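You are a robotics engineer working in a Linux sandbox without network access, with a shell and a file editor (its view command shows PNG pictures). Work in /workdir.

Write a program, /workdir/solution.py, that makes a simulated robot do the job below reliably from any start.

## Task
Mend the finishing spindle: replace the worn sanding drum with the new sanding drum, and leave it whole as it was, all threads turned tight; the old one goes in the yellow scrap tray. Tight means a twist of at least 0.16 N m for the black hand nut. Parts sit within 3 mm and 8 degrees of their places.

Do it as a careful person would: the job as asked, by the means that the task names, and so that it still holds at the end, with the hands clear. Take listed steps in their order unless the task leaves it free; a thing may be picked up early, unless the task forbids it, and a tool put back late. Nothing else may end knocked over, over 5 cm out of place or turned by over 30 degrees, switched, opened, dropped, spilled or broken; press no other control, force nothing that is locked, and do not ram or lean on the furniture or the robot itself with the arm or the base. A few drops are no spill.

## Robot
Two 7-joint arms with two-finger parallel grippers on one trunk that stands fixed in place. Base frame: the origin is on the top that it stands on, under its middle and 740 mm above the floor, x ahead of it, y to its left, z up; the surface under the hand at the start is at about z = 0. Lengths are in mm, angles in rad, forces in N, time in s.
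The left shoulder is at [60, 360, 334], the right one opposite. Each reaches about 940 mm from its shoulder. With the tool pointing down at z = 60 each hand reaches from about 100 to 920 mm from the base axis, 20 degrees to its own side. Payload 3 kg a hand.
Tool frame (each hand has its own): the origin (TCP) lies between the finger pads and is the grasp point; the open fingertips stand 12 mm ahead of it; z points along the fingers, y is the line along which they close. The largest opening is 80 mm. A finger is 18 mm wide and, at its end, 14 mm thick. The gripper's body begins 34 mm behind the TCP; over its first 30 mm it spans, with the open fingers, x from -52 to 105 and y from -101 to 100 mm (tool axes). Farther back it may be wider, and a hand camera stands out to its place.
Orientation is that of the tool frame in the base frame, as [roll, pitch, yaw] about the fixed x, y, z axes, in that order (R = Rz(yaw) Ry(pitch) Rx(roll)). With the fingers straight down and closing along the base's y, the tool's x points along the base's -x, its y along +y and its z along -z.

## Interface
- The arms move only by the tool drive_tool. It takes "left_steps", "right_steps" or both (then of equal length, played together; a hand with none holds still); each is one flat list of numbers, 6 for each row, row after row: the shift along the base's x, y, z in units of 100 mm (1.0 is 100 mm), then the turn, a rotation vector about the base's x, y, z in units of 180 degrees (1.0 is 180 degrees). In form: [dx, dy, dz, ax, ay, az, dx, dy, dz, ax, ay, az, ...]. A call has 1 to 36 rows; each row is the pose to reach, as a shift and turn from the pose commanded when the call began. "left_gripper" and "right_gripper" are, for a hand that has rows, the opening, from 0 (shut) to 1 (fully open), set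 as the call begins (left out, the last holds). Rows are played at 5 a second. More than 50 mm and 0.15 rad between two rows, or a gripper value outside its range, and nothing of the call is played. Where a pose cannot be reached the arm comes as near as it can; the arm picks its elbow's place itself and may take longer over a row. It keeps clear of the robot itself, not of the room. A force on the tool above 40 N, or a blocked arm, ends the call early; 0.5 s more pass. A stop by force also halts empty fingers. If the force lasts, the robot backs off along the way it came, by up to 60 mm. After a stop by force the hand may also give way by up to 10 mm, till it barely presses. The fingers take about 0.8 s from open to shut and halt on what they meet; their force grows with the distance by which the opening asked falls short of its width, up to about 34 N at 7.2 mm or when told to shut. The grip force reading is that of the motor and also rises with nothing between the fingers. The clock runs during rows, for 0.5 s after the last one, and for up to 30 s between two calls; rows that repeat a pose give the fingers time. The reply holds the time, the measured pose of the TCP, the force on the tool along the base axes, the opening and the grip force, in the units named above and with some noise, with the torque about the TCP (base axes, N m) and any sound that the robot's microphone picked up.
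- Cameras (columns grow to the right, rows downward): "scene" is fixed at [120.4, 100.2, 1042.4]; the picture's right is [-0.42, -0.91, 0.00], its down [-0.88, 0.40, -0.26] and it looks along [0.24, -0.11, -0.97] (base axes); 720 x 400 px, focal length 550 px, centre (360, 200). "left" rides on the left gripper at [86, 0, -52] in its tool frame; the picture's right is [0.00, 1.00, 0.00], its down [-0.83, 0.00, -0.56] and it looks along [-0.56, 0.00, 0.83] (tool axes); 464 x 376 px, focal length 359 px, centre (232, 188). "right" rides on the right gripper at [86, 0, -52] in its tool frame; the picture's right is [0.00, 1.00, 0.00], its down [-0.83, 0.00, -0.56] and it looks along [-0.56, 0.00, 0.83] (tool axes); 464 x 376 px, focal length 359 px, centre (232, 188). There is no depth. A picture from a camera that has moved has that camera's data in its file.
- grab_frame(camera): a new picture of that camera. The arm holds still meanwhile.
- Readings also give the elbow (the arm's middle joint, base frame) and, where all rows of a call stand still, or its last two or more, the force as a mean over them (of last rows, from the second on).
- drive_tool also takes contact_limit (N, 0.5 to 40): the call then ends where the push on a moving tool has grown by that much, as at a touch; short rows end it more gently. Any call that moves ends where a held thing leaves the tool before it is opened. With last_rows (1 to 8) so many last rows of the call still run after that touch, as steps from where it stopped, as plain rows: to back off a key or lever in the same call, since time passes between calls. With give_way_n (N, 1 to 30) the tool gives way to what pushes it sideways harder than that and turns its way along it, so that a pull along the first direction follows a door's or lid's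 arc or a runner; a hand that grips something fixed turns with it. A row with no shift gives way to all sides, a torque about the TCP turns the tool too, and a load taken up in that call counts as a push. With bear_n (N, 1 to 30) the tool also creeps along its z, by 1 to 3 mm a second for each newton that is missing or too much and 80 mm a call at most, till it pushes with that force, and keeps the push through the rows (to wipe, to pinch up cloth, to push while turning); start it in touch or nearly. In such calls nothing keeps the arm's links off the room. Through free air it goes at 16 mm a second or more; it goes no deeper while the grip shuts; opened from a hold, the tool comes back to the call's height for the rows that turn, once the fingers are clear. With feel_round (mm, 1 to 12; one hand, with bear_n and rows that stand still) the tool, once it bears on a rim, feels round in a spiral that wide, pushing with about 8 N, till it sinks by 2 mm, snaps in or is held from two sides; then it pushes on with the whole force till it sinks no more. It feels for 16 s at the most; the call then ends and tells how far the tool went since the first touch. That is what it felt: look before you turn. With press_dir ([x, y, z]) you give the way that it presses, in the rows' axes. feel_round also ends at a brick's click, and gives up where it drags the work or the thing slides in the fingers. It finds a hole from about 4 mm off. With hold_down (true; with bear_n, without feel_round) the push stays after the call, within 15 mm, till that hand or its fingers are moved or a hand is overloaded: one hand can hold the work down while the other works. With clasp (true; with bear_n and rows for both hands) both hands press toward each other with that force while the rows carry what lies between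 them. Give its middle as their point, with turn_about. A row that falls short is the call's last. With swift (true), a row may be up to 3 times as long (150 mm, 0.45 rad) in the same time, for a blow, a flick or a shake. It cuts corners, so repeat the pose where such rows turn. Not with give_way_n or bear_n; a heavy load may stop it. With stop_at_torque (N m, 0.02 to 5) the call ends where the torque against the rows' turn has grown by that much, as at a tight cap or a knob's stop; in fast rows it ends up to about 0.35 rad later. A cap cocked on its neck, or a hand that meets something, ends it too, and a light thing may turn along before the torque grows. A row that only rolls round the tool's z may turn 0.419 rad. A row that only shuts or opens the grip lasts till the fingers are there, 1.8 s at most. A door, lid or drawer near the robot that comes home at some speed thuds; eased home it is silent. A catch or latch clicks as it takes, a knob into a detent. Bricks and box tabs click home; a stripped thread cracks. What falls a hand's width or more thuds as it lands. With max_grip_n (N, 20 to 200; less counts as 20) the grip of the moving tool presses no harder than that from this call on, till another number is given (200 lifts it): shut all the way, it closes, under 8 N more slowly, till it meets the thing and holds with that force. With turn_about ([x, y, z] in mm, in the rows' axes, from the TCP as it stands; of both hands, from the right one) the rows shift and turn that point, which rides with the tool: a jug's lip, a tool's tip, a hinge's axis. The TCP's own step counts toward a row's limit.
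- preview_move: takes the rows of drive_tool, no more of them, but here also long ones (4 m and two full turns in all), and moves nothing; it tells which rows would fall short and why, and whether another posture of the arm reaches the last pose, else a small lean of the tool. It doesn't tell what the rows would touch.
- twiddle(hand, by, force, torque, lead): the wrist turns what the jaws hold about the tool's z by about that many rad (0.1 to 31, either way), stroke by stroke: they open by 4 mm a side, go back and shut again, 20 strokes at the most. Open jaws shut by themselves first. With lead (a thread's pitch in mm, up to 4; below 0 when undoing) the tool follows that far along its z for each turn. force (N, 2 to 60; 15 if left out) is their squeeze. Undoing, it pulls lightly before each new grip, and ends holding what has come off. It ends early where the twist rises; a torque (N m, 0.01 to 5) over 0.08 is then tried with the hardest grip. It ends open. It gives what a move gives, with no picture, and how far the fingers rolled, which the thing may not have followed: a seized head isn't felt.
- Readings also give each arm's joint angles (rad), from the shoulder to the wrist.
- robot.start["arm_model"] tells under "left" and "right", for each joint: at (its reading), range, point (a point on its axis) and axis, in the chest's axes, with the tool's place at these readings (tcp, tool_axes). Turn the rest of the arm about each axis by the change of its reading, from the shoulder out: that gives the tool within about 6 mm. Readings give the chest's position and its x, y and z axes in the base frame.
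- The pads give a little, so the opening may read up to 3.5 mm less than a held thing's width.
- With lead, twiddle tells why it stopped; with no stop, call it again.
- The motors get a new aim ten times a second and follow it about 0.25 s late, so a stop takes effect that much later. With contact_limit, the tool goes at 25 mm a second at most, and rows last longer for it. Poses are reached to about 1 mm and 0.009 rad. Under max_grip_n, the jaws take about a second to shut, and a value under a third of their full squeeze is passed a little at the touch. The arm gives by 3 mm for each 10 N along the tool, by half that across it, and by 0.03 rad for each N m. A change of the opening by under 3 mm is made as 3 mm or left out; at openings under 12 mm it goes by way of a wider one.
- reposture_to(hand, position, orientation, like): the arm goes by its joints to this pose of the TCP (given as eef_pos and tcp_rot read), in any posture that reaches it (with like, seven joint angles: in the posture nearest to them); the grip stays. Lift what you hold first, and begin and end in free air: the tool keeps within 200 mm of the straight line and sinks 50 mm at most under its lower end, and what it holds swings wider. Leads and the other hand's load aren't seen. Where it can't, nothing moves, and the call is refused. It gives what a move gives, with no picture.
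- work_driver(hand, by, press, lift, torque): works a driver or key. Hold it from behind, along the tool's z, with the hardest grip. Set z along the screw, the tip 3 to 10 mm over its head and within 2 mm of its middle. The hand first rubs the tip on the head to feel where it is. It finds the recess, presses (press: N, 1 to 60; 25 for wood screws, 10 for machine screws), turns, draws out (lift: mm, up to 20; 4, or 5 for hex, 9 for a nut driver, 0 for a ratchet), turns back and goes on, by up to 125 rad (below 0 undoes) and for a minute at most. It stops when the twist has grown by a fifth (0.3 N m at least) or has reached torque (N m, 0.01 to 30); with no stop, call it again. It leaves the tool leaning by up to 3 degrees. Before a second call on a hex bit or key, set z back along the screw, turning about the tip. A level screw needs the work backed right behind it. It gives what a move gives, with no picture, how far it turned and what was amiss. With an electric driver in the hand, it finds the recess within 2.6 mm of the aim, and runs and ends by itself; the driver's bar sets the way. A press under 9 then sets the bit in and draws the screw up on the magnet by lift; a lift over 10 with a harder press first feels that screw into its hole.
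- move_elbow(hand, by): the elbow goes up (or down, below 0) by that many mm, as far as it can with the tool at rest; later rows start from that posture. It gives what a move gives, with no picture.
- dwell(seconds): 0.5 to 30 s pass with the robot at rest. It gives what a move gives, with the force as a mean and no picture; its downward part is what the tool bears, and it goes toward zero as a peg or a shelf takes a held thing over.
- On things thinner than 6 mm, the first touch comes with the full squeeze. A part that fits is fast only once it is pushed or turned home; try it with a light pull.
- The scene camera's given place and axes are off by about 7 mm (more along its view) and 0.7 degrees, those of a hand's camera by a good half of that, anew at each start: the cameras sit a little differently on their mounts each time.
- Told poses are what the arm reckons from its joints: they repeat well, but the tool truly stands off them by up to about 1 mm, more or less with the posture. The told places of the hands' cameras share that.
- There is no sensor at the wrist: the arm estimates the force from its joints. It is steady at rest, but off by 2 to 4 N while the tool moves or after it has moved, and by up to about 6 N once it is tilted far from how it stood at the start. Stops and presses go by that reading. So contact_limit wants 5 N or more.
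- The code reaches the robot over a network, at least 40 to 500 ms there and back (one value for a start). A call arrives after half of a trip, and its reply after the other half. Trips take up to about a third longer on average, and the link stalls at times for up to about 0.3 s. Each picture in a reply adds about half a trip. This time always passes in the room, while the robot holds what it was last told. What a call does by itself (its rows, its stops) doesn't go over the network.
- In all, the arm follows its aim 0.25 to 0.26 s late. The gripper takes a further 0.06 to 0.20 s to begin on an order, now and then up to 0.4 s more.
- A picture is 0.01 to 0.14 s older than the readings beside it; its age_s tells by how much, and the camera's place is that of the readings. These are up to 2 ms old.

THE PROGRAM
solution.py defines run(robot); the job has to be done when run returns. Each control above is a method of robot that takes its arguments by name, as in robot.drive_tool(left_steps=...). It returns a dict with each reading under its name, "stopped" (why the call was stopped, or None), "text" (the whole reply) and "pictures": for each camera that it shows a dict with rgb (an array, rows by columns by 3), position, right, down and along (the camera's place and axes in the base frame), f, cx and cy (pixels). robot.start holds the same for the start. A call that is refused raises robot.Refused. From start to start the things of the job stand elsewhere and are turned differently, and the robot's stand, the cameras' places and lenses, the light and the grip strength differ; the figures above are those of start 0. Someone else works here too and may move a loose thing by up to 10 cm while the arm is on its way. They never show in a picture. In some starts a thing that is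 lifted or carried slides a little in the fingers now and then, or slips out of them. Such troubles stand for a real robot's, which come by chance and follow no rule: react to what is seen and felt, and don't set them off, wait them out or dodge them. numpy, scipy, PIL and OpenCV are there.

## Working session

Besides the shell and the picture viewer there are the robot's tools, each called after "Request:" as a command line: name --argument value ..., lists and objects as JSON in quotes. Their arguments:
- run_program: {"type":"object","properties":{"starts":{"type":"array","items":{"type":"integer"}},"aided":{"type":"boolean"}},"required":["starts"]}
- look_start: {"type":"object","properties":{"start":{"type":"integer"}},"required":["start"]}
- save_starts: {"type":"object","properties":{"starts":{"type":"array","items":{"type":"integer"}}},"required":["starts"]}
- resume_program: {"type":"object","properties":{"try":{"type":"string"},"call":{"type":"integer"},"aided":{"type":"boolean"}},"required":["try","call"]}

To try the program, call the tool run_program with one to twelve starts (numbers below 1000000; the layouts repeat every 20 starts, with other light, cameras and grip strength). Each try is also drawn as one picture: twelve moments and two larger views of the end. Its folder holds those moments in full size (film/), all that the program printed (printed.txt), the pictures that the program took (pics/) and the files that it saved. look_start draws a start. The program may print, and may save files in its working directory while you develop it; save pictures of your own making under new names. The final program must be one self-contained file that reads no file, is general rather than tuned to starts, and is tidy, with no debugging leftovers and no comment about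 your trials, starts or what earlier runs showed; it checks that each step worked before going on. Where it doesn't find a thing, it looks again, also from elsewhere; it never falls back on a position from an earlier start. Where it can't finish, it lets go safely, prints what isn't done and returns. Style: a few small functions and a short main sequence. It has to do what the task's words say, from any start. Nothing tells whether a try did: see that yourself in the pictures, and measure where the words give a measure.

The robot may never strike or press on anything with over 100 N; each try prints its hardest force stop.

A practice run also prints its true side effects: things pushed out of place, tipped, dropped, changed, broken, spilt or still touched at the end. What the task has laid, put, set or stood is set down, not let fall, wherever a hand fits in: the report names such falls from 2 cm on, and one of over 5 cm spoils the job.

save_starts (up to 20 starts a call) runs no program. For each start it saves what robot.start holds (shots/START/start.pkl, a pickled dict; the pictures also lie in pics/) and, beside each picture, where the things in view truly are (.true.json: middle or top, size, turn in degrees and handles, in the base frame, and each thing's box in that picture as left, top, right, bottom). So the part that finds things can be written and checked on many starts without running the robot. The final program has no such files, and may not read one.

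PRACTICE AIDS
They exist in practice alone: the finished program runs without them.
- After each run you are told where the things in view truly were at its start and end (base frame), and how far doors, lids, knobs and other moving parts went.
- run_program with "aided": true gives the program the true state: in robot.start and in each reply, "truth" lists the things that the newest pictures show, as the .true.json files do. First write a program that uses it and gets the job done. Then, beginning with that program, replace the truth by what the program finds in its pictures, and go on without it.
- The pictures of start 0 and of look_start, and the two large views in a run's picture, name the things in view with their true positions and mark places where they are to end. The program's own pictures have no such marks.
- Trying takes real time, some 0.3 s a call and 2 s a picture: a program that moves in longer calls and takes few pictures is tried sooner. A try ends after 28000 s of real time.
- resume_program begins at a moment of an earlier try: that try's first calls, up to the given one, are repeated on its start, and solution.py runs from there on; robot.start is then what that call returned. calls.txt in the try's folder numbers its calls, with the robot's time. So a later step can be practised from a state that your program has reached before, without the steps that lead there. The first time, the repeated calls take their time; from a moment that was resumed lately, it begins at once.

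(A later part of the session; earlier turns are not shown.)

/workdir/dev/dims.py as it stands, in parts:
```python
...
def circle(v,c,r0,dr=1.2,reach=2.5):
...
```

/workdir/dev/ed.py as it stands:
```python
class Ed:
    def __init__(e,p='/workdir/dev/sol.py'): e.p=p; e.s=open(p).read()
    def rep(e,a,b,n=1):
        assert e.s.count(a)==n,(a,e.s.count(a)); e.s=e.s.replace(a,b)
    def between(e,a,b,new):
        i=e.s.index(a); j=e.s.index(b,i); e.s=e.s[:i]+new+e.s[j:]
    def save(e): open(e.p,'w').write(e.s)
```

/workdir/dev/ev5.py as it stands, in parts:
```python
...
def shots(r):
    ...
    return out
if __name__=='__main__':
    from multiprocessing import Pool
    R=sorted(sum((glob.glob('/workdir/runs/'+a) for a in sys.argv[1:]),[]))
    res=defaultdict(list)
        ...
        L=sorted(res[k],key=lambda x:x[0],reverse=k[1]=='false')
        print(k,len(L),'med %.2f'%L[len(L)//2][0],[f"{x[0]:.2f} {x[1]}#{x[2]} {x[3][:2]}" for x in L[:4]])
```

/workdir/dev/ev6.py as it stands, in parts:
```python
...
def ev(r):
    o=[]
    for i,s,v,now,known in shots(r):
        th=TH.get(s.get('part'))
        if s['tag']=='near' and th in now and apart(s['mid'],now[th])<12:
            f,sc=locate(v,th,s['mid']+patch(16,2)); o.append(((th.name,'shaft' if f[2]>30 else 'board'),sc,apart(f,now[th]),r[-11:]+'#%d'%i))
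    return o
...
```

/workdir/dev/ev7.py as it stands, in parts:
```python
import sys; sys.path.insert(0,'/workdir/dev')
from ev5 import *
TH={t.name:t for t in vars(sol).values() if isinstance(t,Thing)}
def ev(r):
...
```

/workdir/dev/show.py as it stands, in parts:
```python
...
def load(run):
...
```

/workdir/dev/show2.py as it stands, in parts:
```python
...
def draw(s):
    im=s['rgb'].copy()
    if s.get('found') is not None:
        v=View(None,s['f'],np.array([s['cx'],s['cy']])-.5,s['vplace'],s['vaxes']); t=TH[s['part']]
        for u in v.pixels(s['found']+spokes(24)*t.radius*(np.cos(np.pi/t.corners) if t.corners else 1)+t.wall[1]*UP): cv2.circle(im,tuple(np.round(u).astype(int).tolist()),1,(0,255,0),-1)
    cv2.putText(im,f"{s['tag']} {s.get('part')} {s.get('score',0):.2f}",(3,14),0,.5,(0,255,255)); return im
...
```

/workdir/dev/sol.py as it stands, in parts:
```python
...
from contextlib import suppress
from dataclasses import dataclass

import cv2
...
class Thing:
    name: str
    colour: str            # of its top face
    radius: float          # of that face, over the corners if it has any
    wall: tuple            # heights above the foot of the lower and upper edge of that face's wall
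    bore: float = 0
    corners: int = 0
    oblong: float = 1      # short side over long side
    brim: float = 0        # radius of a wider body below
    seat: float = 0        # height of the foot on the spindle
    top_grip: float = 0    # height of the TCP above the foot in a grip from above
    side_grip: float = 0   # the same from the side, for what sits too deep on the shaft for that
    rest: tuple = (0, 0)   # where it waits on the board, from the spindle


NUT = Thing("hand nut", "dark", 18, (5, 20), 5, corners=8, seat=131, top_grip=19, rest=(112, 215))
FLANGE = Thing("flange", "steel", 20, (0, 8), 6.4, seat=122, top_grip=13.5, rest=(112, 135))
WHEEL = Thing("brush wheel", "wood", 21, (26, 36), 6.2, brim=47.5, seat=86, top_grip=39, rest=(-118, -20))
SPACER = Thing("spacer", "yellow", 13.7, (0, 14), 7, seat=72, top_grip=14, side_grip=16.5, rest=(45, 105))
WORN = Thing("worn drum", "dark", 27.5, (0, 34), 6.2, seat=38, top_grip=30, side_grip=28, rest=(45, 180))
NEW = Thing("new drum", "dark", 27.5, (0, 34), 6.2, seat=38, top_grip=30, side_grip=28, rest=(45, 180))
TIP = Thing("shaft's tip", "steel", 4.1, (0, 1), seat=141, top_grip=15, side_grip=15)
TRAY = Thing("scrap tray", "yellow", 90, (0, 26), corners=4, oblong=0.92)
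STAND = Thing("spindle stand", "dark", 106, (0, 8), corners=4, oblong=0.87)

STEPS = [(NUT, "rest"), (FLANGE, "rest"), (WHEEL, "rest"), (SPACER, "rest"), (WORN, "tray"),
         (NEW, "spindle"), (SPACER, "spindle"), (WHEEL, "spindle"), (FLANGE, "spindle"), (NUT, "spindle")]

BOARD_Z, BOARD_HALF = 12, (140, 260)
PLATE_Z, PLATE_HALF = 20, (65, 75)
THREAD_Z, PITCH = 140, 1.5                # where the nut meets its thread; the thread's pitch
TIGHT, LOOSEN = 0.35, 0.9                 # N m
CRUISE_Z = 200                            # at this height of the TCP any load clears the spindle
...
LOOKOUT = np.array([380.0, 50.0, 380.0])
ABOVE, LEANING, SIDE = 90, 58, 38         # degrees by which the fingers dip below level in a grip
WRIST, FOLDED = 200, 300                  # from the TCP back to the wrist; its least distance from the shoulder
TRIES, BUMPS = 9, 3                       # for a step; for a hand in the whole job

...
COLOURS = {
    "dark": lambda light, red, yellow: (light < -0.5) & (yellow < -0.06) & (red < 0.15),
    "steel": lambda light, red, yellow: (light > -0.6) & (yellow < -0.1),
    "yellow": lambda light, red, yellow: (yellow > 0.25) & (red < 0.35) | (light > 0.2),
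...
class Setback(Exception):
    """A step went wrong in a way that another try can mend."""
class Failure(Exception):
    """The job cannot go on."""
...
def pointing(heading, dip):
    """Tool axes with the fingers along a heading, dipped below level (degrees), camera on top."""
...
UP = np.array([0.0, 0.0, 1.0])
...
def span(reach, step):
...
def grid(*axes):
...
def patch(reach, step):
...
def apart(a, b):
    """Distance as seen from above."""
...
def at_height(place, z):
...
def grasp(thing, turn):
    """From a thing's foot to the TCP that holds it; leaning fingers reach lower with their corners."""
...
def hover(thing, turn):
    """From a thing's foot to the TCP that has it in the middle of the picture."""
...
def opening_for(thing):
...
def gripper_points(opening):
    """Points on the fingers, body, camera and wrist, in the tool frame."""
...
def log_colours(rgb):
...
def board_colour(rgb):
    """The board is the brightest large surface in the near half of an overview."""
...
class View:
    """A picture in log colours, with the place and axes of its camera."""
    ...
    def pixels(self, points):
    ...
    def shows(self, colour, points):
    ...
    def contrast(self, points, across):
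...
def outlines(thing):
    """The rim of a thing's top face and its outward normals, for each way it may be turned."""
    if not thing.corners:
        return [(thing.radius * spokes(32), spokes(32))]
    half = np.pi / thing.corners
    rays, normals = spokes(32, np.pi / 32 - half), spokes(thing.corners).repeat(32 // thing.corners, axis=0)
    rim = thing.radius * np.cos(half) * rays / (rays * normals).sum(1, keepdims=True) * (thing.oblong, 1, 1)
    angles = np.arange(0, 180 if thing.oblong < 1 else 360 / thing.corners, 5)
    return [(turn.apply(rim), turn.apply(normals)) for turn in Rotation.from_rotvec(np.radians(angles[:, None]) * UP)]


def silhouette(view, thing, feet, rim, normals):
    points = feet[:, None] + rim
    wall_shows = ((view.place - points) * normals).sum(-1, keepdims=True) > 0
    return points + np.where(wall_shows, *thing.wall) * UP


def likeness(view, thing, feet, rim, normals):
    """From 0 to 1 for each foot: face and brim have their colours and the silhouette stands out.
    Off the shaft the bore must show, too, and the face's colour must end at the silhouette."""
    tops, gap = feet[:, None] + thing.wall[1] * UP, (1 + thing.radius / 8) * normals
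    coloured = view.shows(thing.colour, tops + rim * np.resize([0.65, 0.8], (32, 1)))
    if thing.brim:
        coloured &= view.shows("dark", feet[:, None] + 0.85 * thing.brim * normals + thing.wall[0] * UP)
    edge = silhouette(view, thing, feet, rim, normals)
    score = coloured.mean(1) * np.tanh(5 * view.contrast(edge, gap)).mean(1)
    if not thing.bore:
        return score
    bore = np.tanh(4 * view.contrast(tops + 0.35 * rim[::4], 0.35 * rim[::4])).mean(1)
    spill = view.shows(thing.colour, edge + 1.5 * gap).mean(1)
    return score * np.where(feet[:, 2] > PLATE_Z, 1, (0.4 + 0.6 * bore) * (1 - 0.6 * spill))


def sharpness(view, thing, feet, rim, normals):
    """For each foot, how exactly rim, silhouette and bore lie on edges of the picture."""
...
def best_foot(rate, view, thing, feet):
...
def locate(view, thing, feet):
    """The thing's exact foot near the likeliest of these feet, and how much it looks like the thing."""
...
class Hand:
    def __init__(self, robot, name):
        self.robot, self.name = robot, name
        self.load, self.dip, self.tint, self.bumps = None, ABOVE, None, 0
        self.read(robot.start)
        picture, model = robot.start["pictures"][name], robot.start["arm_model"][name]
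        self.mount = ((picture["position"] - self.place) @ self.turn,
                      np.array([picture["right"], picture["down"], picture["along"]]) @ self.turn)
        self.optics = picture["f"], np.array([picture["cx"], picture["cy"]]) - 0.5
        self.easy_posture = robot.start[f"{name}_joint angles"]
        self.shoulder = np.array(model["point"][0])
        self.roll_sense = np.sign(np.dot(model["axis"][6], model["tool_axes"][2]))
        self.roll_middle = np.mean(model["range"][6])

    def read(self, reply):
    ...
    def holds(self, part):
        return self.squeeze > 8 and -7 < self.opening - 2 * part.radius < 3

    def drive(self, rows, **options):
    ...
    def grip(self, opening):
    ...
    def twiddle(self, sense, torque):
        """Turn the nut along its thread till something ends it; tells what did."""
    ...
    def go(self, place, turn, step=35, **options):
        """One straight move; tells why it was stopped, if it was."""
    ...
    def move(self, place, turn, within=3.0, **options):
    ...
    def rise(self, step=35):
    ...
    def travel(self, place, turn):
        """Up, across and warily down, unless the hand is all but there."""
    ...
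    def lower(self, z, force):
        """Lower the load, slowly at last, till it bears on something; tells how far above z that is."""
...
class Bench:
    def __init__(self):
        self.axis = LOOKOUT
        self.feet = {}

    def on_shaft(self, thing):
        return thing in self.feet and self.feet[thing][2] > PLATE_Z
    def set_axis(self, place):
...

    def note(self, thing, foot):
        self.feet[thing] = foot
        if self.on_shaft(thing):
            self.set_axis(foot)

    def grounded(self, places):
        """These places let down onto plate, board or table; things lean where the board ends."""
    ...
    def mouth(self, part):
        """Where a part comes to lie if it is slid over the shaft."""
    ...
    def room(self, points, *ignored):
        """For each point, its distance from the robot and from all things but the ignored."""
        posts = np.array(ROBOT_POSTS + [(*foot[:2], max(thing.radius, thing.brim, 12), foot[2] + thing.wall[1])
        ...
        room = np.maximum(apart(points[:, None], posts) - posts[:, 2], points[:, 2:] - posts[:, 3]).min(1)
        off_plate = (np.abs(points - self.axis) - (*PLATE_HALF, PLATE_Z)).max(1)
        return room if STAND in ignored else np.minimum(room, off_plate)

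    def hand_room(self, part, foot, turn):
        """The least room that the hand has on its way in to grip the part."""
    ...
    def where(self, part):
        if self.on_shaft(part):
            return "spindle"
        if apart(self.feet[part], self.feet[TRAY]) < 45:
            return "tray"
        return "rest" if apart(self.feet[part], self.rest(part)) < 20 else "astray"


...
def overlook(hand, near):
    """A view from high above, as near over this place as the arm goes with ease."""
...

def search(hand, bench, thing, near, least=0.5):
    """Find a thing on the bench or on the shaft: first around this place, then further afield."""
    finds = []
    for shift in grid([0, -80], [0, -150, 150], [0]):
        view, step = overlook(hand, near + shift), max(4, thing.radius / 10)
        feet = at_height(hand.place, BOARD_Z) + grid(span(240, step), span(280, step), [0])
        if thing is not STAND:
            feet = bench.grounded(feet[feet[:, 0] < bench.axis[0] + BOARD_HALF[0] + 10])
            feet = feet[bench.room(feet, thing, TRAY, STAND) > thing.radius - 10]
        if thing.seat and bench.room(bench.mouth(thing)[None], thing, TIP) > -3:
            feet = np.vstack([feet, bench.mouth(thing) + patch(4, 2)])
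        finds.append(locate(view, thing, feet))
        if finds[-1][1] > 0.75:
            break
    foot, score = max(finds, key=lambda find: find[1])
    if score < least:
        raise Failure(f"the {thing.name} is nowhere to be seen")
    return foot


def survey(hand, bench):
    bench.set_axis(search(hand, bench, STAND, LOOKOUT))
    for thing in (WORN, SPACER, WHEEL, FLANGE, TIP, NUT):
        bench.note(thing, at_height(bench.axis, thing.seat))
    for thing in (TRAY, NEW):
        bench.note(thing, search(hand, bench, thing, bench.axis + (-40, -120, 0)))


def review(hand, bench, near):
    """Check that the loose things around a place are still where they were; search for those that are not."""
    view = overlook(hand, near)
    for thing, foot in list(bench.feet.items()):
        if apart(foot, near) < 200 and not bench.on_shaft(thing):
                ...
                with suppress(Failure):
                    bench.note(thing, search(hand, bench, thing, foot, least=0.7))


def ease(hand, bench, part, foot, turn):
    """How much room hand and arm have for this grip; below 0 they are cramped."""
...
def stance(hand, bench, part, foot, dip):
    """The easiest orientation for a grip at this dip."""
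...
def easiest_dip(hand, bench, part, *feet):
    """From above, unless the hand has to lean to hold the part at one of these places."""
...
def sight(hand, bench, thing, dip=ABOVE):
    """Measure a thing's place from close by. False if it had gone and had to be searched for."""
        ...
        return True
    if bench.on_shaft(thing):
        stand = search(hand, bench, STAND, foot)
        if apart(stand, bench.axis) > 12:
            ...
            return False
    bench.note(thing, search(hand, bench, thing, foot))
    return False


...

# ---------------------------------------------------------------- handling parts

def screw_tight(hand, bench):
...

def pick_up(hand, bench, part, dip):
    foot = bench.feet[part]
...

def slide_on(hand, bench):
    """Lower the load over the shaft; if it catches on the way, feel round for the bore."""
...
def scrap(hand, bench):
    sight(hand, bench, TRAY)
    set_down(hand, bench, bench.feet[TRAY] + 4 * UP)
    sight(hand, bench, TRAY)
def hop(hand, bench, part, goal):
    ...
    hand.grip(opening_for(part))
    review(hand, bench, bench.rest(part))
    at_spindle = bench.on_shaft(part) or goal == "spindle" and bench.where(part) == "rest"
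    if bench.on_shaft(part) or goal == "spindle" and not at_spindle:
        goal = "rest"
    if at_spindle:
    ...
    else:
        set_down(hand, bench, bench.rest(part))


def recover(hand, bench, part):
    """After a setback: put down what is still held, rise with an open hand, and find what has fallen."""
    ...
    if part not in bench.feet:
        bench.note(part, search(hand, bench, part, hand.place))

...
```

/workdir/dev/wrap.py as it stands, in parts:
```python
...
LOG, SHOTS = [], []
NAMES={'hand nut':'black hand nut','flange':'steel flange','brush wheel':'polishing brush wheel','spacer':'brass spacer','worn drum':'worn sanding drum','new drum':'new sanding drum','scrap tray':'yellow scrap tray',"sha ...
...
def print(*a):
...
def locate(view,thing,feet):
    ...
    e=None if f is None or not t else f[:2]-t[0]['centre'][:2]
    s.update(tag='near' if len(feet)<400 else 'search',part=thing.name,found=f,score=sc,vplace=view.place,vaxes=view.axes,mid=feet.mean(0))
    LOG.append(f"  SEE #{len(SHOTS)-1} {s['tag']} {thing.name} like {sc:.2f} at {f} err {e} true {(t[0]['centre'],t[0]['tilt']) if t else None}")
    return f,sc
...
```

```bash
cd /workdir && python3 - <<'E'
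import sys; sys.path.insert(0,'dev')
from ed import Ed
e=Ed()
e.rep("from dataclasses import dataclass\n","from dataclasses import dataclass, replace\n")
e.rep('''    rest: tuple = (0, 0)   # where it waits on the board, from the spindle

''','''    rest: tuple = (0, 0)   # where it waits on the board, from the spindle
    flank: str = ""        # colour of the wall, if it can come to lie on that
    lying: bool = False

    def narrowest(self):
        return 2 * self.radius * self.oblong * (np.cos(np.pi / self.corners) if self.corners else 1)

    def on_side(self):
        """The same part lying on its wall: seen from above, an oblong."""
        radius = self.radius
        return replace(self, colour=self.flank, radius=radius * 2 ** 0.5, wall=(radius, radius), bore=0, corners=4,
                       oblong=self.wall[1] / (2 * radius), top_grip=radius + 1, side_grip=radius + 3,
                       rest=WORN.rest, lying=True)

''')
e.between('NUT = Thing(','TIP = Thing(','''NUT = Thing("hand nut", "dark", 18, (5, 20), 5, corners=8, seat=131, top_grip=19, rest=(112, 215), flank="dark")
FLANGE = Thing("flange", "steel", 20, (0, 8), 6.4, seat=122, top_grip=13.5, rest=(112, 135))
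WHEEL = Thing("brush wheel", "wood", 21, (26, 36), 6.2, brim=47.5, seat=86, top_grip=39, rest=(-118, -20))
SPACER = Thing("spacer", "yellow", 13.7, (0, 14), 7, seat=72, top_grip=14, side_grip=16.5, rest=(45, 105),
               flank="yellow")
WORN = Thing("worn drum", "dark", 27.5, (0, 34), 6.2, seat=38, top_grip=30, side_grip=28, rest=(45, 180), flank="grey")
NEW = replace(WORN, name="new drum", flank="red")
''')
e.rep('''PLATE_Z, PLATE_HALF = 20, (65, 75)
''','''PLATE_Z, PLATE_HALF = 20, (65, 75)
LEAFLET_X, LEAFLET_UP = 158, (-0.81, 0, 0.59)   # its lower edge, from the spindle; the normal of its face
''')
e.rep('''(light < -0.5) & (yellow < -0.06) & (red < 0.15),
''','''(light < -0.5) & (yellow < -0.06) & (-0.22 < red) & (red < 0.15),
    "grey": lambda light, red, yellow: (light > -0.75) & (yellow < -0.08) & (abs(red) < 0.22),
    "red": lambda light, red, yellow: red > 0.4,
''')
e.rep('''    angles = np.arange(0, 180 if''','''    if thing.lying:
        rim[:, 2] = np.sqrt(np.abs(thing.wall[1] ** 2 - rim[:, 1] ** 2))
    angles = np.arange(0, 180 if''')
e.rep('''    return points + np.where(wall_shows, *thing.wall) * UP
''','''    return points + np.where(wall_shows, thing.wall[0] - 2 * rim[:, 2:], thing.wall[1]) * UP
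''')
e.rep('''        return self.squeeze > 8 and -7 < self.opening - 2 * part.radius < 3
''','''        return self.squeeze > 8 and part.narrowest() - 7 < self.opening < 2 * part.radius + 3
''')
e.rep('''        self.feet = {}

''','''        self.feet, self.tipped = {}, {}

''')
e.rep('''    def note(self, thing, foot):
        self.feet[thing] = foot
''','''    def note(self, thing, foot, tipped=False):
        self.feet[thing], self.tipped[thing] = foot, tipped
''')
e.rep('''        off_plate = (np.abs(points - self.axis) - (*PLATE_HALF, PLATE_Z)).max(1)
        return room if STAND in ignored else np.minimum(room, off_plate)
''','''        off_plate = (np.abs(points - self.axis) - (*PLATE_HALF, PLATE_Z)).max(1)
        off_leaflet = (points - self.axis - (LEAFLET_X, 0, 0)) @ LEAFLET_UP
        return room if STAND in ignored else np.min([room, off_plate, off_leaflet], axis=0)
''')
e.rep('''            return "spindle"
        if apart(self.feet[part], self.feet[TRAY])''','''            return "spindle"
        if self.tipped[part]:
            return "astray"
        if apart(self.feet[part], self.feet[TRAY])''')
e.between('def search(','def review(','''def search(hand, bench, thing, near, least=0.5):
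    """Find a thing around this place, then further afield; tells its foot and whether it lies on its side."""
    finds = []
    for shift in grid([0, -80], [0, -150, 150], [0]):
        view, step = overlook(hand, near + shift), max(4, thing.radius / 10)
        feet, threaded = at_height(hand.place, BOARD_Z) + grid(span(240, step), span(280, step), [0]), []
        if thing is not STAND:
            feet = bench.grounded(feet[feet[:, 0] < bench.axis[0] + BOARD_HALF[0] + 10])
            feet = feet[bench.room(feet, thing, TRAY, STAND) > thing.radius - 10]
        if thing.seat and bench.room(bench.mouth(thing)[None], thing, TIP) > -3:
            threaded = bench.mouth(thing) + patch(4, 2)
        finds.append((*locate(view, thing, np.vstack([feet, *threaded])), False))
        if thing.flank and finds[-1][1] < 0.75:
            finds.append((*locate(view, thing.on_side(), feet), True))
        foot, score, tipped = max(finds, key=lambda find: find[1])
        if score > 0.75:
            break
    if score < least:
        raise Failure(f"the {thing.name} is nowhere to be seen")
    return foot, tipped


def survey(hand, bench):
    bench.set_axis(search(hand, bench, STAND, LOOKOUT)[0])
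    for thing in (WORN, SPACER, WHEEL, FLANGE, TIP, NUT):
        bench.note(thing, at_height(bench.axis, thing.seat))
    for thing in (TRAY, NEW):
        bench.note(thing, *search(hand, bench, thing, bench.axis + (-40, -120, 0)))


''')
e.rep("bench.note(thing, search(hand, bench, thing, foot, least=0.7))","bench.note(thing, *search(hand, bench, thing, foot, least=0.7))")
e.rep("stand = search(hand, bench, STAND, foot)","stand, _ = search(hand, bench, STAND, foot)")
e.rep("bench.note(thing, search(hand, bench, thing, foot))","bench.note(thing, *search(hand, bench, thing, foot))")
e.rep("bench.note(part, search(hand, bench, part, hand.place))","bench.note(part, *search(hand, bench, part, hand.place))")
e.rep('''# ---------------------------------------------------------------- handling parts
''','''def sight_lying(hand, shape, foot):
    """Measure a part on its side from straight above; tells its foot and the heading of its axis."""
    view = overlook(hand, foot + (60, 0, 0))
    foot, score = locate(view, shape, foot + patch(10, 2))
    if score < 0.45:
        raise Setback("it was not where it had been")
    _, normals = max(outlines(shape), key=lambda outline: sharpness(view, shape, foot[None], *outline)[0])
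    return foot, np.degrees(np.arctan2(normals[0, 1], normals[0, 0]))


# ---------------------------------------------------------------- handling parts
''')
e.between('def pick_up(','def slide_on(','''def seize(hand, part, foot, turn):
    hand.travel(foot + hover(part, turn), turn)
    hand.move(foot + grasp(part, turn), turn, within=0.5, step=8, contact_limit=8)
    hand.grip(0)
    if not hand.holds(part):
        raise Setback("the fingers missed it")


def pick_up(hand, bench, part, dip):
    foot = bench.feet[part]
    if not bench.on_shaft(part) and bench.hand_room(part, foot, stance(hand, bench, part, foot, dip)) < -4:
        raise Failure(f"there is no room for the hand at the {part.name}")
    if not sight(hand, bench, part, dip):
        raise Setback("it was not where it had been")
    foot = bench.feet[part]
    seize(hand, part, foot, stance(hand, bench, part, foot, dip))
    threaded = part is NUT and PLATE_Z < foot[2] < THREAD_Z
    if threaded and "come off" not in hand.twiddle(-1, LOOSEN):
        raise Setback("it did not come off its thread")
    hand.load, hand.dip = part, dip
    del bench.feet[part]
    hand.rise(step=12)


def set_down(hand, bench, part, foot):
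    turn = stance(hand, bench, hand.load, foot, hand.dip)
    place = foot + grasp(hand.load, turn)
    hand.travel(place + 40 * UP, turn)
    if not -13 < hand.lower(place[2], 6) < 16:
        raise Setback("it did not come to stand where it should")
    hand.grip(opening_for(part) - 8)
    bench.note(part, foot)
    sight(hand, bench, part, min(hand.dip, ABOVE))


def stand_up(hand, bench, part):
    """Grip a lying part across its round and tip it on end at a free place. If there is only room
    to grip its faces, it gets there still lying, for the next try."""
    shape = part.on_side()
    hand.grip(opening_for(shape))
    foot, heading = sight_lying(hand, shape, bench.feet.pop(part))
    grips = [(dip, pointing(heading + yaw + skew, dip))
             for skew in (0, -20, 20) for dip in (ABOVE, LEANING, SIDE) for yaw in (0, 180, 90, 270)]
    grips = [(dip, turn) for dip, turn in grips if turn[:2, 0] @ (hand.shoulder - foot)[:2] > 0]
    dip, turn = max(grips, key=lambda grip: min(0, ease(hand, bench, shape, foot, grip[1])))
    if bench.hand_room(shape, foot, turn) < -4:
        raise Failure(f"there is no room for the hand at the {part.name}")
    seize(hand, shape, foot, turn)
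    hand.load, hand.dip = shape, SIDE if dip == ABOVE else dip + ABOVE - SIDE
    hand.rise(step=12)
    set_down(hand, bench, part, bench.rest(shape))


''')
e.rep("set_down(hand, bench, bench.feet[TRAY] + 4 * UP)","set_down(hand, bench, hand.load, bench.feet[TRAY] + 4 * UP)")
e.rep('''    review(hand, bench, bench.rest(part))
''','''    review(hand, bench, bench.rest(part))
    if bench.tipped[part]:
        return stand_up(hand, bench, part)
''')
e.rep('''    else:
        set_down(hand, bench, bench.rest(part))''','''    else:
        set_down(hand, bench, part, bench.rest(part))''')
e.rep('''            set_down(hand, bench, bench.rest(part))''','''            set_down(hand, bench, part, bench.rest(hand.load))''')
e.rep("TRIES, BUMPS = 9, 3 ","TRIES, BUMPS = 12, 3")
e.save()
E
cat > dev/t8.py <<'E'
import sys,json,time; sys.path.insert(0,'/workdir/dev')
from sol import *
np.set_printoptions(precision=2,suppress=True)
def L(r,i): return cv2.imread(f'runs/{r}/pics/{i:03d}_left.png')[...,::-1]
def V(r,i,tint):
    j=json.load(open(f'runs/{r}/pics/{i:03d}_left.json'))
    return View(np.float32(log_colours(L(r,i))-tint),j['f'],np.array([j['cx'],j['cy']])-.5,np.array(j['position']),np.array([j['right'],j['down'],j['along']]))
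for r,ax,ids in (('048_start1007',(370,60,0),(176,179,184,187,191)),('048_start1008',(370,160,0),(199,202,205,209,212,216))):
    tint=board_colour(L(r,8)); b=Bench(); b.axis=np.array(ax,float)
    for i in ids:
        v=V(r,i,tint); feet=at_height(v.place+(63,0,0),12)+grid(span(240,4),span(280,4),[0]); feet=b.grounded(feet[feet[:,0]<ax[0]+150])
        t=time.time(); f,sc=locate(v,WORN.on_side(),feet); t=time.time()-t
        sh=WORN.on_side(); n=max(outlines(sh),key=lambda o:sharpness(v,sh,f[None],*o)[0])[1][0]
        print(r,i,f,'%.2f'%sc,np.degrees(np.arctan2(n[1],n[0])).round(),'t %.1f'%t,'shaft %.2f'%locate(v,WORN,b.mouth(WORN)+patch(4,2))[1])
    if '1007' in r: print('near', locate(V(r,203,tint),WORN,b.mouth(WORN)+patch(6,2)))
E
python3 dev/t8.py; sed -i 's/if isinstance(t,Thing)}/if isinstance(t,Thing)}/' dev/ev6.py; sed "s/patch(16,2)/patch(6 if th.side_grip and s['mid'][2]>30 else 16,2)/" dev/ev6.py > dev/ev7.py; python3 dev/ev7.py '04[179]*' '036*'
```

```text
048_start1007 176 [386.7  259.49  12.  ] 0.91 165.0 t 3.3 shaft 0.11
048_start1007 179 [369.66  49.62  20.  ] 0.85 10.0 t 3.4 shaft 0.19
048_start1007 184 [387.   252.06  12.  ] 0.95 165.0 t 3.3 shaft 0.12
048_start1007 187 [389.9  258.56  12.  ] 0.86 165.0 t 3.9 shaft 0.30
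048_start1007 191 [364.98  52.33  20.  ] 0.74 145.0 t 3.9 shaft 0.26
near (array([372.14,  66.32,  38.  ]), np.float64(0.2913773819351466))
048_start1008 199 [204.39 362.9    2.02] 0.94 90.0 t 3.3 shaft 0.15
048_start1008 202 [296.85   5.65  12.  ] 0.97 45.0 t 3.1 shaft 0.24
048_start1008 205 [204.74 365.     3.05] 0.81 90.0 t 3.3 shaft 0.25
048_start1008 209 [201.64 362.6    1.99] 0.98 90.0 t 3.7 shaft 0.25
048_start1008 212 [395.85 198.28  20.  ] 0.87 5.0 t 3.7 shaft 0.25
048_start1008 216 [202.08 364.75   2.06] 0.98 90.0 t 4.0 shaft 0.30
('brush wheel', 'board') 48 med 1.00 ['1.00 /036_start6#45', '1.00 /036_start6#20', '1.00 9_start1008#17'] err med 0.7 max 1.6 036_start14#42
('brush wheel', 'shaft') 70 med 0.91 ['0.87 47_start308#16', '0.87 41_start113#59', '0.87 41_start113#61'] err med 0.6 max 2.3 41_start109#43
('flange', 'board') 49 med 0.98 ['0.39 9_start1007#13', '0.51 9_start1007#16', '0.97 9_start1006#11'] err med 0.6 max 1.6 47_start311#47
('flange', 'shaft') 73 med 1.00 ['1.00 47_start311#48', '1.00 41_start113#63', '1.00 47_start318#52'] err med 0.5 max 2.0 41_start102#48
('hand nut', 'board') 47 med 1.00 ['0.96 41_start107#8', '0.96 47_start312#8', '0.96 41_start109#50'] err med 1.0 max 2.2 9_start1008#57
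('hand nut', 'shaft') 46 med 0.99 ['0.97 036_start14#51', '0.97 41_start103#51', '0.98 9_start1006#51'] err med 0.5 max 1.6 47_start311#52
('new drum', 'board') 71 med 1.00 ['0.97 47_start314#31', '0.99 41_start102#31', '0.99 41_start109#31'] err med 0.7 max 6.4 41_start102#31
('new drum', 'shaft') 49 med 0.72 ['0.65 41_start107#42', '0.66 41_start101#37', '0.67 41_start109#37'] err med 0.9 max 2.0 47_start311#36
('scrap tray', 'board') 69 med 1.00 ['0.80 41_start113#37', '0.94 9_start1008#26', '0.95 036_start14#26'] err med 2.1 max 3.4 47_start318#55
('spacer', 'board') 50 med 1.00 ['0.86 47_start316#26', '0.97 41_start110#23', '0.97 47_start308#20'] err med 0.6 max 1.6 47_start311#39
('spacer', 'shaft') 72 med 0.87 ['0.71 47_start308#41', '0.71 47_start311#42', '0.71 41_start103#41'] err med 0.9 max 3.0 9_start1006#41
('worn drum', 'board') 88 med 1.00 ['0.81 41_start113#36', '0.99 47_start308#25', '0.99 47_start315#28'] err med 0.9 max 10.4 41_start113#36
('worn drum', 'shaft') 23 med 0.71 ['0.65 47_start318#25', '0.65 41_start109#22', '0.66 41_start107#25'] err med 0.7 max 1.8 47_start311#22
```

```bash
cd /workdir && grep -E "SEE #(9|1[0-9]) |PRINT" runs/049_start1007/log.txt | cut -c1-170; python3 dev/show2.py 049_start1007 11 12 13 14 15 16 17 18; cat > dev/ev8.py <<'E'
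import sys; sys.path.insert(0,'/workdir/dev')
from ev5 import *
def ev(r,every=5):
    out=[]; n=0
    for i,s,v,now,known in shots(r):
        if s['p'][2]<350 or 'axis' not in known: continue
        n+=1
        if n%every: continue
        b=Bench(); b.axis=known['axis']; b.feet={k:f for k,f in known.items() if k!='axis'}; b.feet[TIP]=at_height(b.axis,141)
        for th in (NUT,SPACER,WORN,NEW):
            feet=at_height(s['p'],12)+grid(span(240,4),span(280,4),[0]); feet=b.grounded(feet[feet[:,0]<b.axis[0]+150])
            feet=feet[b.room(feet,th,TRAY,STAND)>th.radius-10]
            own=apart(feet,known[th])<th.radius+25 if th in known else np.zeros(len(feet),bool)
            sh=th.on_side(); col=v.shows(sh.colour,(feet+sh.wall[1]*UP)[:,None])[:,0]
            for tag,m in (('false',~own&col),('self',own&col)):
                if m.any():
                    f,sc=best_foot(likeness,v,sh,feet[m]); out.append((th.name,tag,sc,r[-12:],i,(f-b.axis).round()))
    return out
if __name__=='__main__':
    from multiprocessing import Pool
    R=sorted(sum((glob.glob('/workdir/runs/'+a) for a in sys.argv[1:]),[]))
    res=defaultdict(list)
    for o in Pool(2).map(ev,R):
        for x in o: res[x[:2]].append(x[2:])
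    for k in sorted(res):
        L=sorted(res[k],key=lambda x:x[0],reverse=True)
        print(k,len(L),'med %.2f'%L[len(L)//2][0],[f"{x[0]:.2f} {x[1]}#{x[2]} {x[3][:2]}" for x in L[:4]])
E
time python3 dev/ev8.py '04[179]*'
```

```text
  SEE #10 near flange like 1.00 at [370.5  59.6 122. ] err [ 0.5 -0.4] true ([370.0, 60.0, 126.0], 0)
PRINT flange: it slipped out of the fingers; trying again
  SEE #11 search flange like 0.98 at [449.8 138.2  12. ] err [ 0.8 -0.8] true ([449.0, 139.0, 16.0], 0)
  SEE #13 near flange like 0.39 at [448.6 139.3  12. ] err [-0.4  0.3] true ([449.0, 139.0, 16.0], 0)
  SEE #14 search flange like 0.98 at [449.1 138.3  12. ] err [ 0.1 -0.7] true ([449.0, 139.0, 16.0], 0)
PRINT flange: it was not where it had been; trying again
  SEE #16 near flange like 0.51 at [448.6 139.4  12. ] err [-0.4  0.4] true ([449.0, 139.0, 16.0], 0)
  SEE #17 near flange like 0.98 at [482.5 193.8  12. ] err [ 0.5 -0.2] true ([482.0, 194.0, 16.0], 0)
PRINT new drum: it slipped out of the fingers; trying again
PRINT The new drum is fitted, the nut is tight and the worn drum is in the scrap tray.
('hand nut', 'false') 87 med 0.75 ['0.83 047_start312#13 [58.  4.]', '0.82 047_start312#38 [40. 47.]', '0.79 041_start110#36 [ -9. -43.]', '0.79 49_start1006#4 [ 43. -38.]']
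('hand nut', 'self') 59 med 0.99 ['1.00 041_start101#44 [110. 210.]', '1.00 047_start314#13 [114. 209.]', '1.00 047_start315#21 [106. 214.]', '1.00 49_start1007#35 [110. 212.]']
('new drum', 'false') 26 med 0.55 ['0.84 047_start312#38 [  80. -401.]', '0.80 047_start315#13 [ 148. -358.]', '0.67 047_start308#13 [ 126. -370.]', '0.65 047_start314#4 [  62. -381.]']
('new drum', 'self') 35 med 0.17 ['0.56 041_start102#13 [-134. -172.]', '0.47 041_start102#4 [-135. -174.]', '0.40 041_start113#13 [-116. -164.]', '0.38 49_start1006#13 [-106. -158.]']
('spacer', 'false') 86 med 0.94 ['0.97 041_start110#21 [ 110. -119.]', '0.97 49_start1006#44 [ 110. -122.]', '0.97 047_start319#4 [ 106. -120.]', '0.97 041_start102#4 [ 105. -122.]']
('spacer', 'self') 36 med 0.88 ['1.00 047_start312#38 [44. 99.]', '1.00 041_start113#33 [ 40. 103.]', '1.00 047_start315#45 [ 40. 103.]', '0.98 041_start113#28 [ 41. 112.]']
('worn drum', 'false') 87 med 0.38 ['0.92 041_start105#24 [ 33. -25.]', '0.82 49_start1008#24 [-34. -32.]', '0.81 041_start110#36 [ 35. -31.]', '0.77 047_start308#24 [-30. -30.]']
('worn drum', 'self') 21 med 0.08 ['0.62 047_start318#21 [-34. -39.]', '0.52 041_start113#28 [-35.  64.]', '0.48 041_start105#24 [ 37. 191.]', '0.27 041_start113#33 [-4. 35.]']
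real	0m20.979s
user	0m37.992s
sys	0m1.793s
```

View /workdir/tmp/m.png

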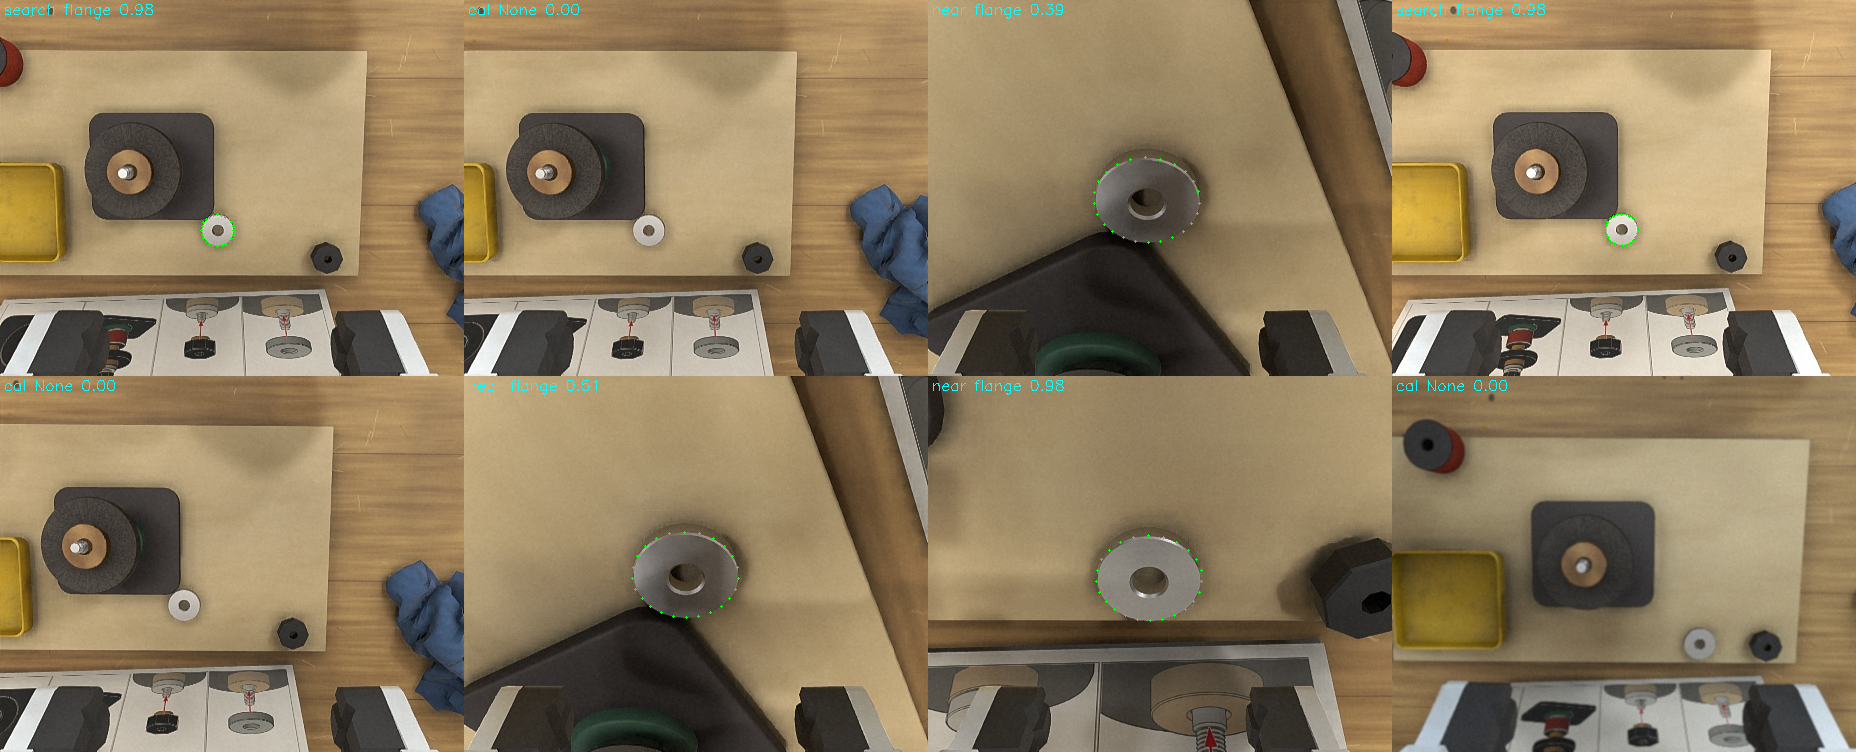

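```bash
cd /workdir && python3 - <<'E'
import sys; sys.path.insert(0,'dev')
from ed import Ed
e=Ed()
e.rep('''    if not thing.bore:
        return score
    bore = np.tanh(4 * view.contrast(tops + 0.35 * rim[::4], 0.35 * rim[::4])).mean(1)
    spill = view.shows(thing.colour, edge + 1.5 * gap).mean(1)
''','''    spill = view.shows(thing.colour, edge + 1.5 * gap).mean(1)
    if not thing.bore:
        return score * (1 - spill) ** 2 if thing.lying else score
    bore = np.tanh(4 * view.contrast(tops + 0.35 * rim[::4], 0.35 * rim[::4])).mean(1)
''')
e.rep('FLANGE = Thing("flange", "steel"','FLANGE = Thing("flange", "grey"')
e.rep('"grey": lambda light, red, yellow: (light > -0.75)','"grey": lambda light, red, yellow: (light > -0.8)')
e.save()
E
python3 dev/t8.py; python3 dev/ev8.py '04[179]*';  python3 dev/ev7.py '04[179]*' '036*' | grep flange; python3 dev/ev5.py '04[179]*'
```

```text
048_start1007 176 [386.7  259.49  12.  ] 0.91 165.0 t 4.2 shaft 0.11
048_start1007 179 [369.66  49.62  20.  ] 0.85 10.0 t 4.3 shaft 0.19
048_start1007 184 [387.   252.06  12.  ] 0.95 165.0 t 4.1 shaft 0.12
048_start1007 187 [389.9  258.56  12.  ] 0.89 165.0 t 4.9 shaft 0.30
048_start1007 191 [387.06 248.82  12.  ] 0.69 165.0 t 4.8 shaft 0.26
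near (array([372.14,  66.32,  38.  ]), np.float64(0.2913773819351466))
048_start1008 199 [204.39 362.9    2.02] 0.95 90.0 t 4.2 shaft 0.15
048_start1008 202 [296.85   5.65  12.  ] 1.00 45.0 t 4.1 shaft 0.24
048_start1008 205 [204.74 365.     3.05] 0.81 90.0 t 4.1 shaft 0.25
048_start1008 209 [201.64 362.6    1.99] 0.98 90.0 t 5.0 shaft 0.25
048_start1008 212 [301.03   6.88  12.  ] 0.87 140.0 t 4.8 shaft 0.25
048_start1008 216 [202.08 364.75   2.06] 0.98 90.0 t 5.1 shaft 0.30
('hand nut', 'false') 87 med 0.35 ['0.44 041_start113#33 [44. -5.]', '0.44 041_start110#36 [ -9. -43.]', '0.44 041_start109#24 [-10. -48.]', '0.44 047_start308#13 [38. 50.]']
('hand nut', 'self') 59 med 0.99 ['1.00 041_start101#44 [110. 210.]', '1.00 047_start314#13 [114. 209.]', '1.00 047_start315#21 [106. 214.]', '1.00 49_start1007#35 [110. 212.]']
('new drum', 'false') 26 med 0.39 ['0.58 041_start113#4 [  47. -389.]', '0.53 041_start103#4 [  58. -386.]', '0.53 047_start315#4 [  48. -386.]', '0.52 041_start101#4 [  40. -390.]']
('new drum', 'self') 35 med 0.17 ['0.56 041_start102#13 [-134. -172.]', '0.47 041_start102#4 [-135. -174.]', '0.40 041_start113#13 [-116. -164.]', '0.38 49_start1006#13 [-106. -158.]']
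('spacer', 'false') 86 med 0.38 ['0.65 041_start113#33 [-16.  -1.]', '0.59 047_start314#24 [-7. 15.]', '0.59 041_start105#35 [-12.  12.]', '0.58 041_start105#24 [-11.  11.]']
('spacer', 'self') 36 med 0.55 ['1.00 047_start312#38 [44. 99.]', '0.96 047_start315#45 [ 40. 103.]', '0.88 041_start113#33 [ 40. 103.]', '0.77 041_start113#28 [ 41. 104.]']
('worn drum', 'false') 87 med 0.40 ['0.70 49_start1008#4 [-41. -56.]', '0.66 047_start315#4 [-48. -54.]', '0.59 041_start113#28 [-47.  60.]', '0.58 041_start109#44 [-42.  59.]']
('worn drum', 'self') 23 med 0.13 ['0.57 047_start315#21 [-38. -34.]', '0.55 047_start318#21 [ 30. -39.]', '0.50 041_start105#24 [ 37. 187.]', '0.49 041_start113#28 [-35.  60.]']
('flange', 'board') 49 med 0.98 ['0.73 9_start1007#13', '0.81 9_start1007#16', '0.97 9_start1006#11'] err med 0.6 max 1.6 47_start311#47
('flange', 'shaft') 73 med 1.00 ['1.00 47_start311#48', '1.00 41_start113#63', '1.00 47_start318#52'] err med 0.5 max 2.0 41_start102#48
('brush wheel', 'false') 152 med 0.07 ['0.57 041_start101#15 [408.  40.]', '0.52 047_start311#15 [408.  51.]', '0.50 047_start308#15 [408. 168.]', '0.50 49_start1006#12 [384. -76.]']
('brush wheel', 'true') 54 med 1.00 ['0.85 49_start1008#32 [252. 141.]', '0.87 047_start318#21 [251.  80.]', '0.93 047_start314#36 [152.  81.]', '0.97 041_start105#24 [202. 140.]']
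('flange', 'false') 152 med 0.20 ['0.56 49_start1006#48 [384. -98.]', '0.47 047_start308#2 [388. 224.]', '0.43 047_start315#2 [312. 228.]', '0.40 047_start315#32 [325. 108.]']
('flange', 'true') 91 med 0.95 ['0.91 041_start101#15 [482. 195.]', '0.91 041_start107#15 [482. 194.]', '0.91 49_start1008#12 [481. 296.]', '0.92 047_start318#15 [482. 195.]']
('hand nut', 'false') 152 med 0.28 ['0.44 041_start113#55 [356. -36.]', '0.43 041_start103#12 [417. -40.]', '0.42 047_start315#47 [357. 113.]', '0.42 047_start316#50 [416.   8.]']
('hand nut', 'true') 87 med 1.00 ['0.97 041_start113#64 [432. 225.]', '0.97 041_start105#58 [431. 225.]', '0.98 041_start110#28 [483. 275.]', '0.98 047_start315#32 [432. 375.]']
('new drum', 'false') 152 med 0.34 ['0.60 041_start113#55 [348. -28.]', '0.53 041_start113#26 [348. -20.]', '0.52 047_start314#48 [314.  65.]', '0.51 041_start105#58 [360.  64.]']
('new drum', 'true') 63 med 1.00 ['0.78 041_start102#2 [222. -72.]', '0.83 041_start102#12 [221. -72.]', '0.83 041_start102#5 [222. -72.]', '0.84 041_start110#16 [ 216. -122.]']
('spacer', 'false') 152 med 0.45 ['0.57 047_start315#15 [428.  32.]', '0.54 047_start315#5 [424.  42.]', '0.54 047_start314#2 [ 212. -204.]', '0.54 041_start110#5 [479. -60.]']
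('spacer', 'true') 49 med 1.00 ['0.99 041_start107#39 [415. 165.]', '1.00 041_start107#21 [416. 164.]', '1.00 041_start110#40 [415. 164.]', '1.00 041_start107#32 [415. 165.]']
```

```bash
cd /workdir && sed -i 's/"grey": lambda light, red, yellow: (light > -0.8)/"grey": lambda light, red, yellow: (light > -0.7)/' dev/sol.py && cat > dev/lab.py <<'E'

# ================= development only: toss lab
import os
RNG=np.random.default_rng(int.from_bytes(os.urandom(4),'little'))
PLAN=@PLAN@
_bring=bring; TOSSED=set()
def truth_of(part):
    for s in SHOTS[::-1][:8]:
        for t in s['truth'] or []:
            if t['name']==NAMES[part.name]: return t
def toss(hand,bench,part,kind):
    hand.grip(opening_for(part))
    if kind=='real':
        dip=SIDE if part.side_grip else ABOVE
        pick_up(hand,bench,part,dip); turn=hand.turn; a=at_height(bench.axis,CRUISE_Z); b=at_height(hand.place,CRUISE_Z)
        if RNG.random()<.35: a,b=b,a
        p=a+(b-a)*RNG.uniform(.1,.7); hand.move(p,turn); hand.load=None
        hand.go(b,turn,left_gripper=min(1,(hand.opening+10)/80))
    else:
        pick_up(hand,bench,part,easiest_dip(hand,bench,part,bench.feet[part]))
        for _ in range(300):
            turn=pointing(RNG.uniform(-125,-50),12); p=bench.axis+(RNG.uniform(-130,70),RNG.uniform(0,250),0); p[2]=bench.grounded(p)[2]+58
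            if bench.room(p+gripper_points(76)@turn.T).min()>4 and bench.room(p[None]-30*UP,STAND)[0]>35 and apart(p-WRIST*turn[:,2],hand.shoulder)>280: break
        hand.move(at_height(p,260),hand.turn); hand.move(hand.place,turn); hand.travel(p,turn); hand.grip(min(80,hand.opening+14))
        hand.rise()
    LOG.append(f'PRINT [toss {kind} {part.name} at {p.round()}]')
def bring(hand,bench,part,goal):
    if goal!='rest' and part not in TOSSED and part.name in PLAN:
        TOSSED.add(part)
        for kind in PLAN[part.name].split():
            _bring(hand,bench,part,'rest') if bench.where(part)!='rest' else None
            try: toss(hand,bench,part,kind)
            except Setback as e: LOG.append(f'PRINT [toss failed {e}]')
            n=len(LOG)
            try:
                recover(hand,bench,part); t=truth_of(part); LOG.append(f"PRINT [landed {t and (t['centre'],t['tilt'])} found {bench.feet[part].round()} tipped {bench.tipped[part]}]")
                _bring(hand,bench,part,'rest')
            except Failure as e:
                t=truth_of(part); LOG.append(f"PRINT [FAILED {e} {t and (t['centre'],t['tilt'])}]"); raise
            t=truth_of(part); LOG.append(f"PRINT [back {t and (t['centre'],t['tilt'])} calls {len(LOG)-n}]")
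    _bring(hand,bench,part,goal)
E
cat > dev/lab.sh <<'E'
#!/bin/bash
cd /workdir; cat dev/sol.py dev/wrap.py <(sed "s/@PLAN@/$1/" dev/lab.py) > solution.py; python3 -m py_compile solution.py
E
chmod +x dev/lab.sh; python3 - <<'E'
s=open('/workdir/dev/wrap.py').read()
s=s.replace("part=thing.name,found=f","part=thing.name,lying=thing.lying,found=f").replace("{s['tag']} {thing.name} like","{s['tag']} {thing.name}{' LYING' if thing.lying else ''} like")
open('/workdir/dev/wrap.py','w').write(s)
s=open('/workdir/dev/show2.py').read()
s=s.replace("        for u in v.pixels(","        if s.get('lying'): cv2.circle(im,tuple(np.round(v.pixels(s['found']+t.radius*UP)).astype(int).tolist()),3,(255,0,255),-1)\n        else:\n          for u in v.pixels(")
open('/workdir/dev/show2.py','w').write(s)
E
dev/lab.sh "{'worn drum':'lay real real','new drum':'lay real real','spacer':'lay real','hand nut':'real lay'}"
```

```text
(no output)
```

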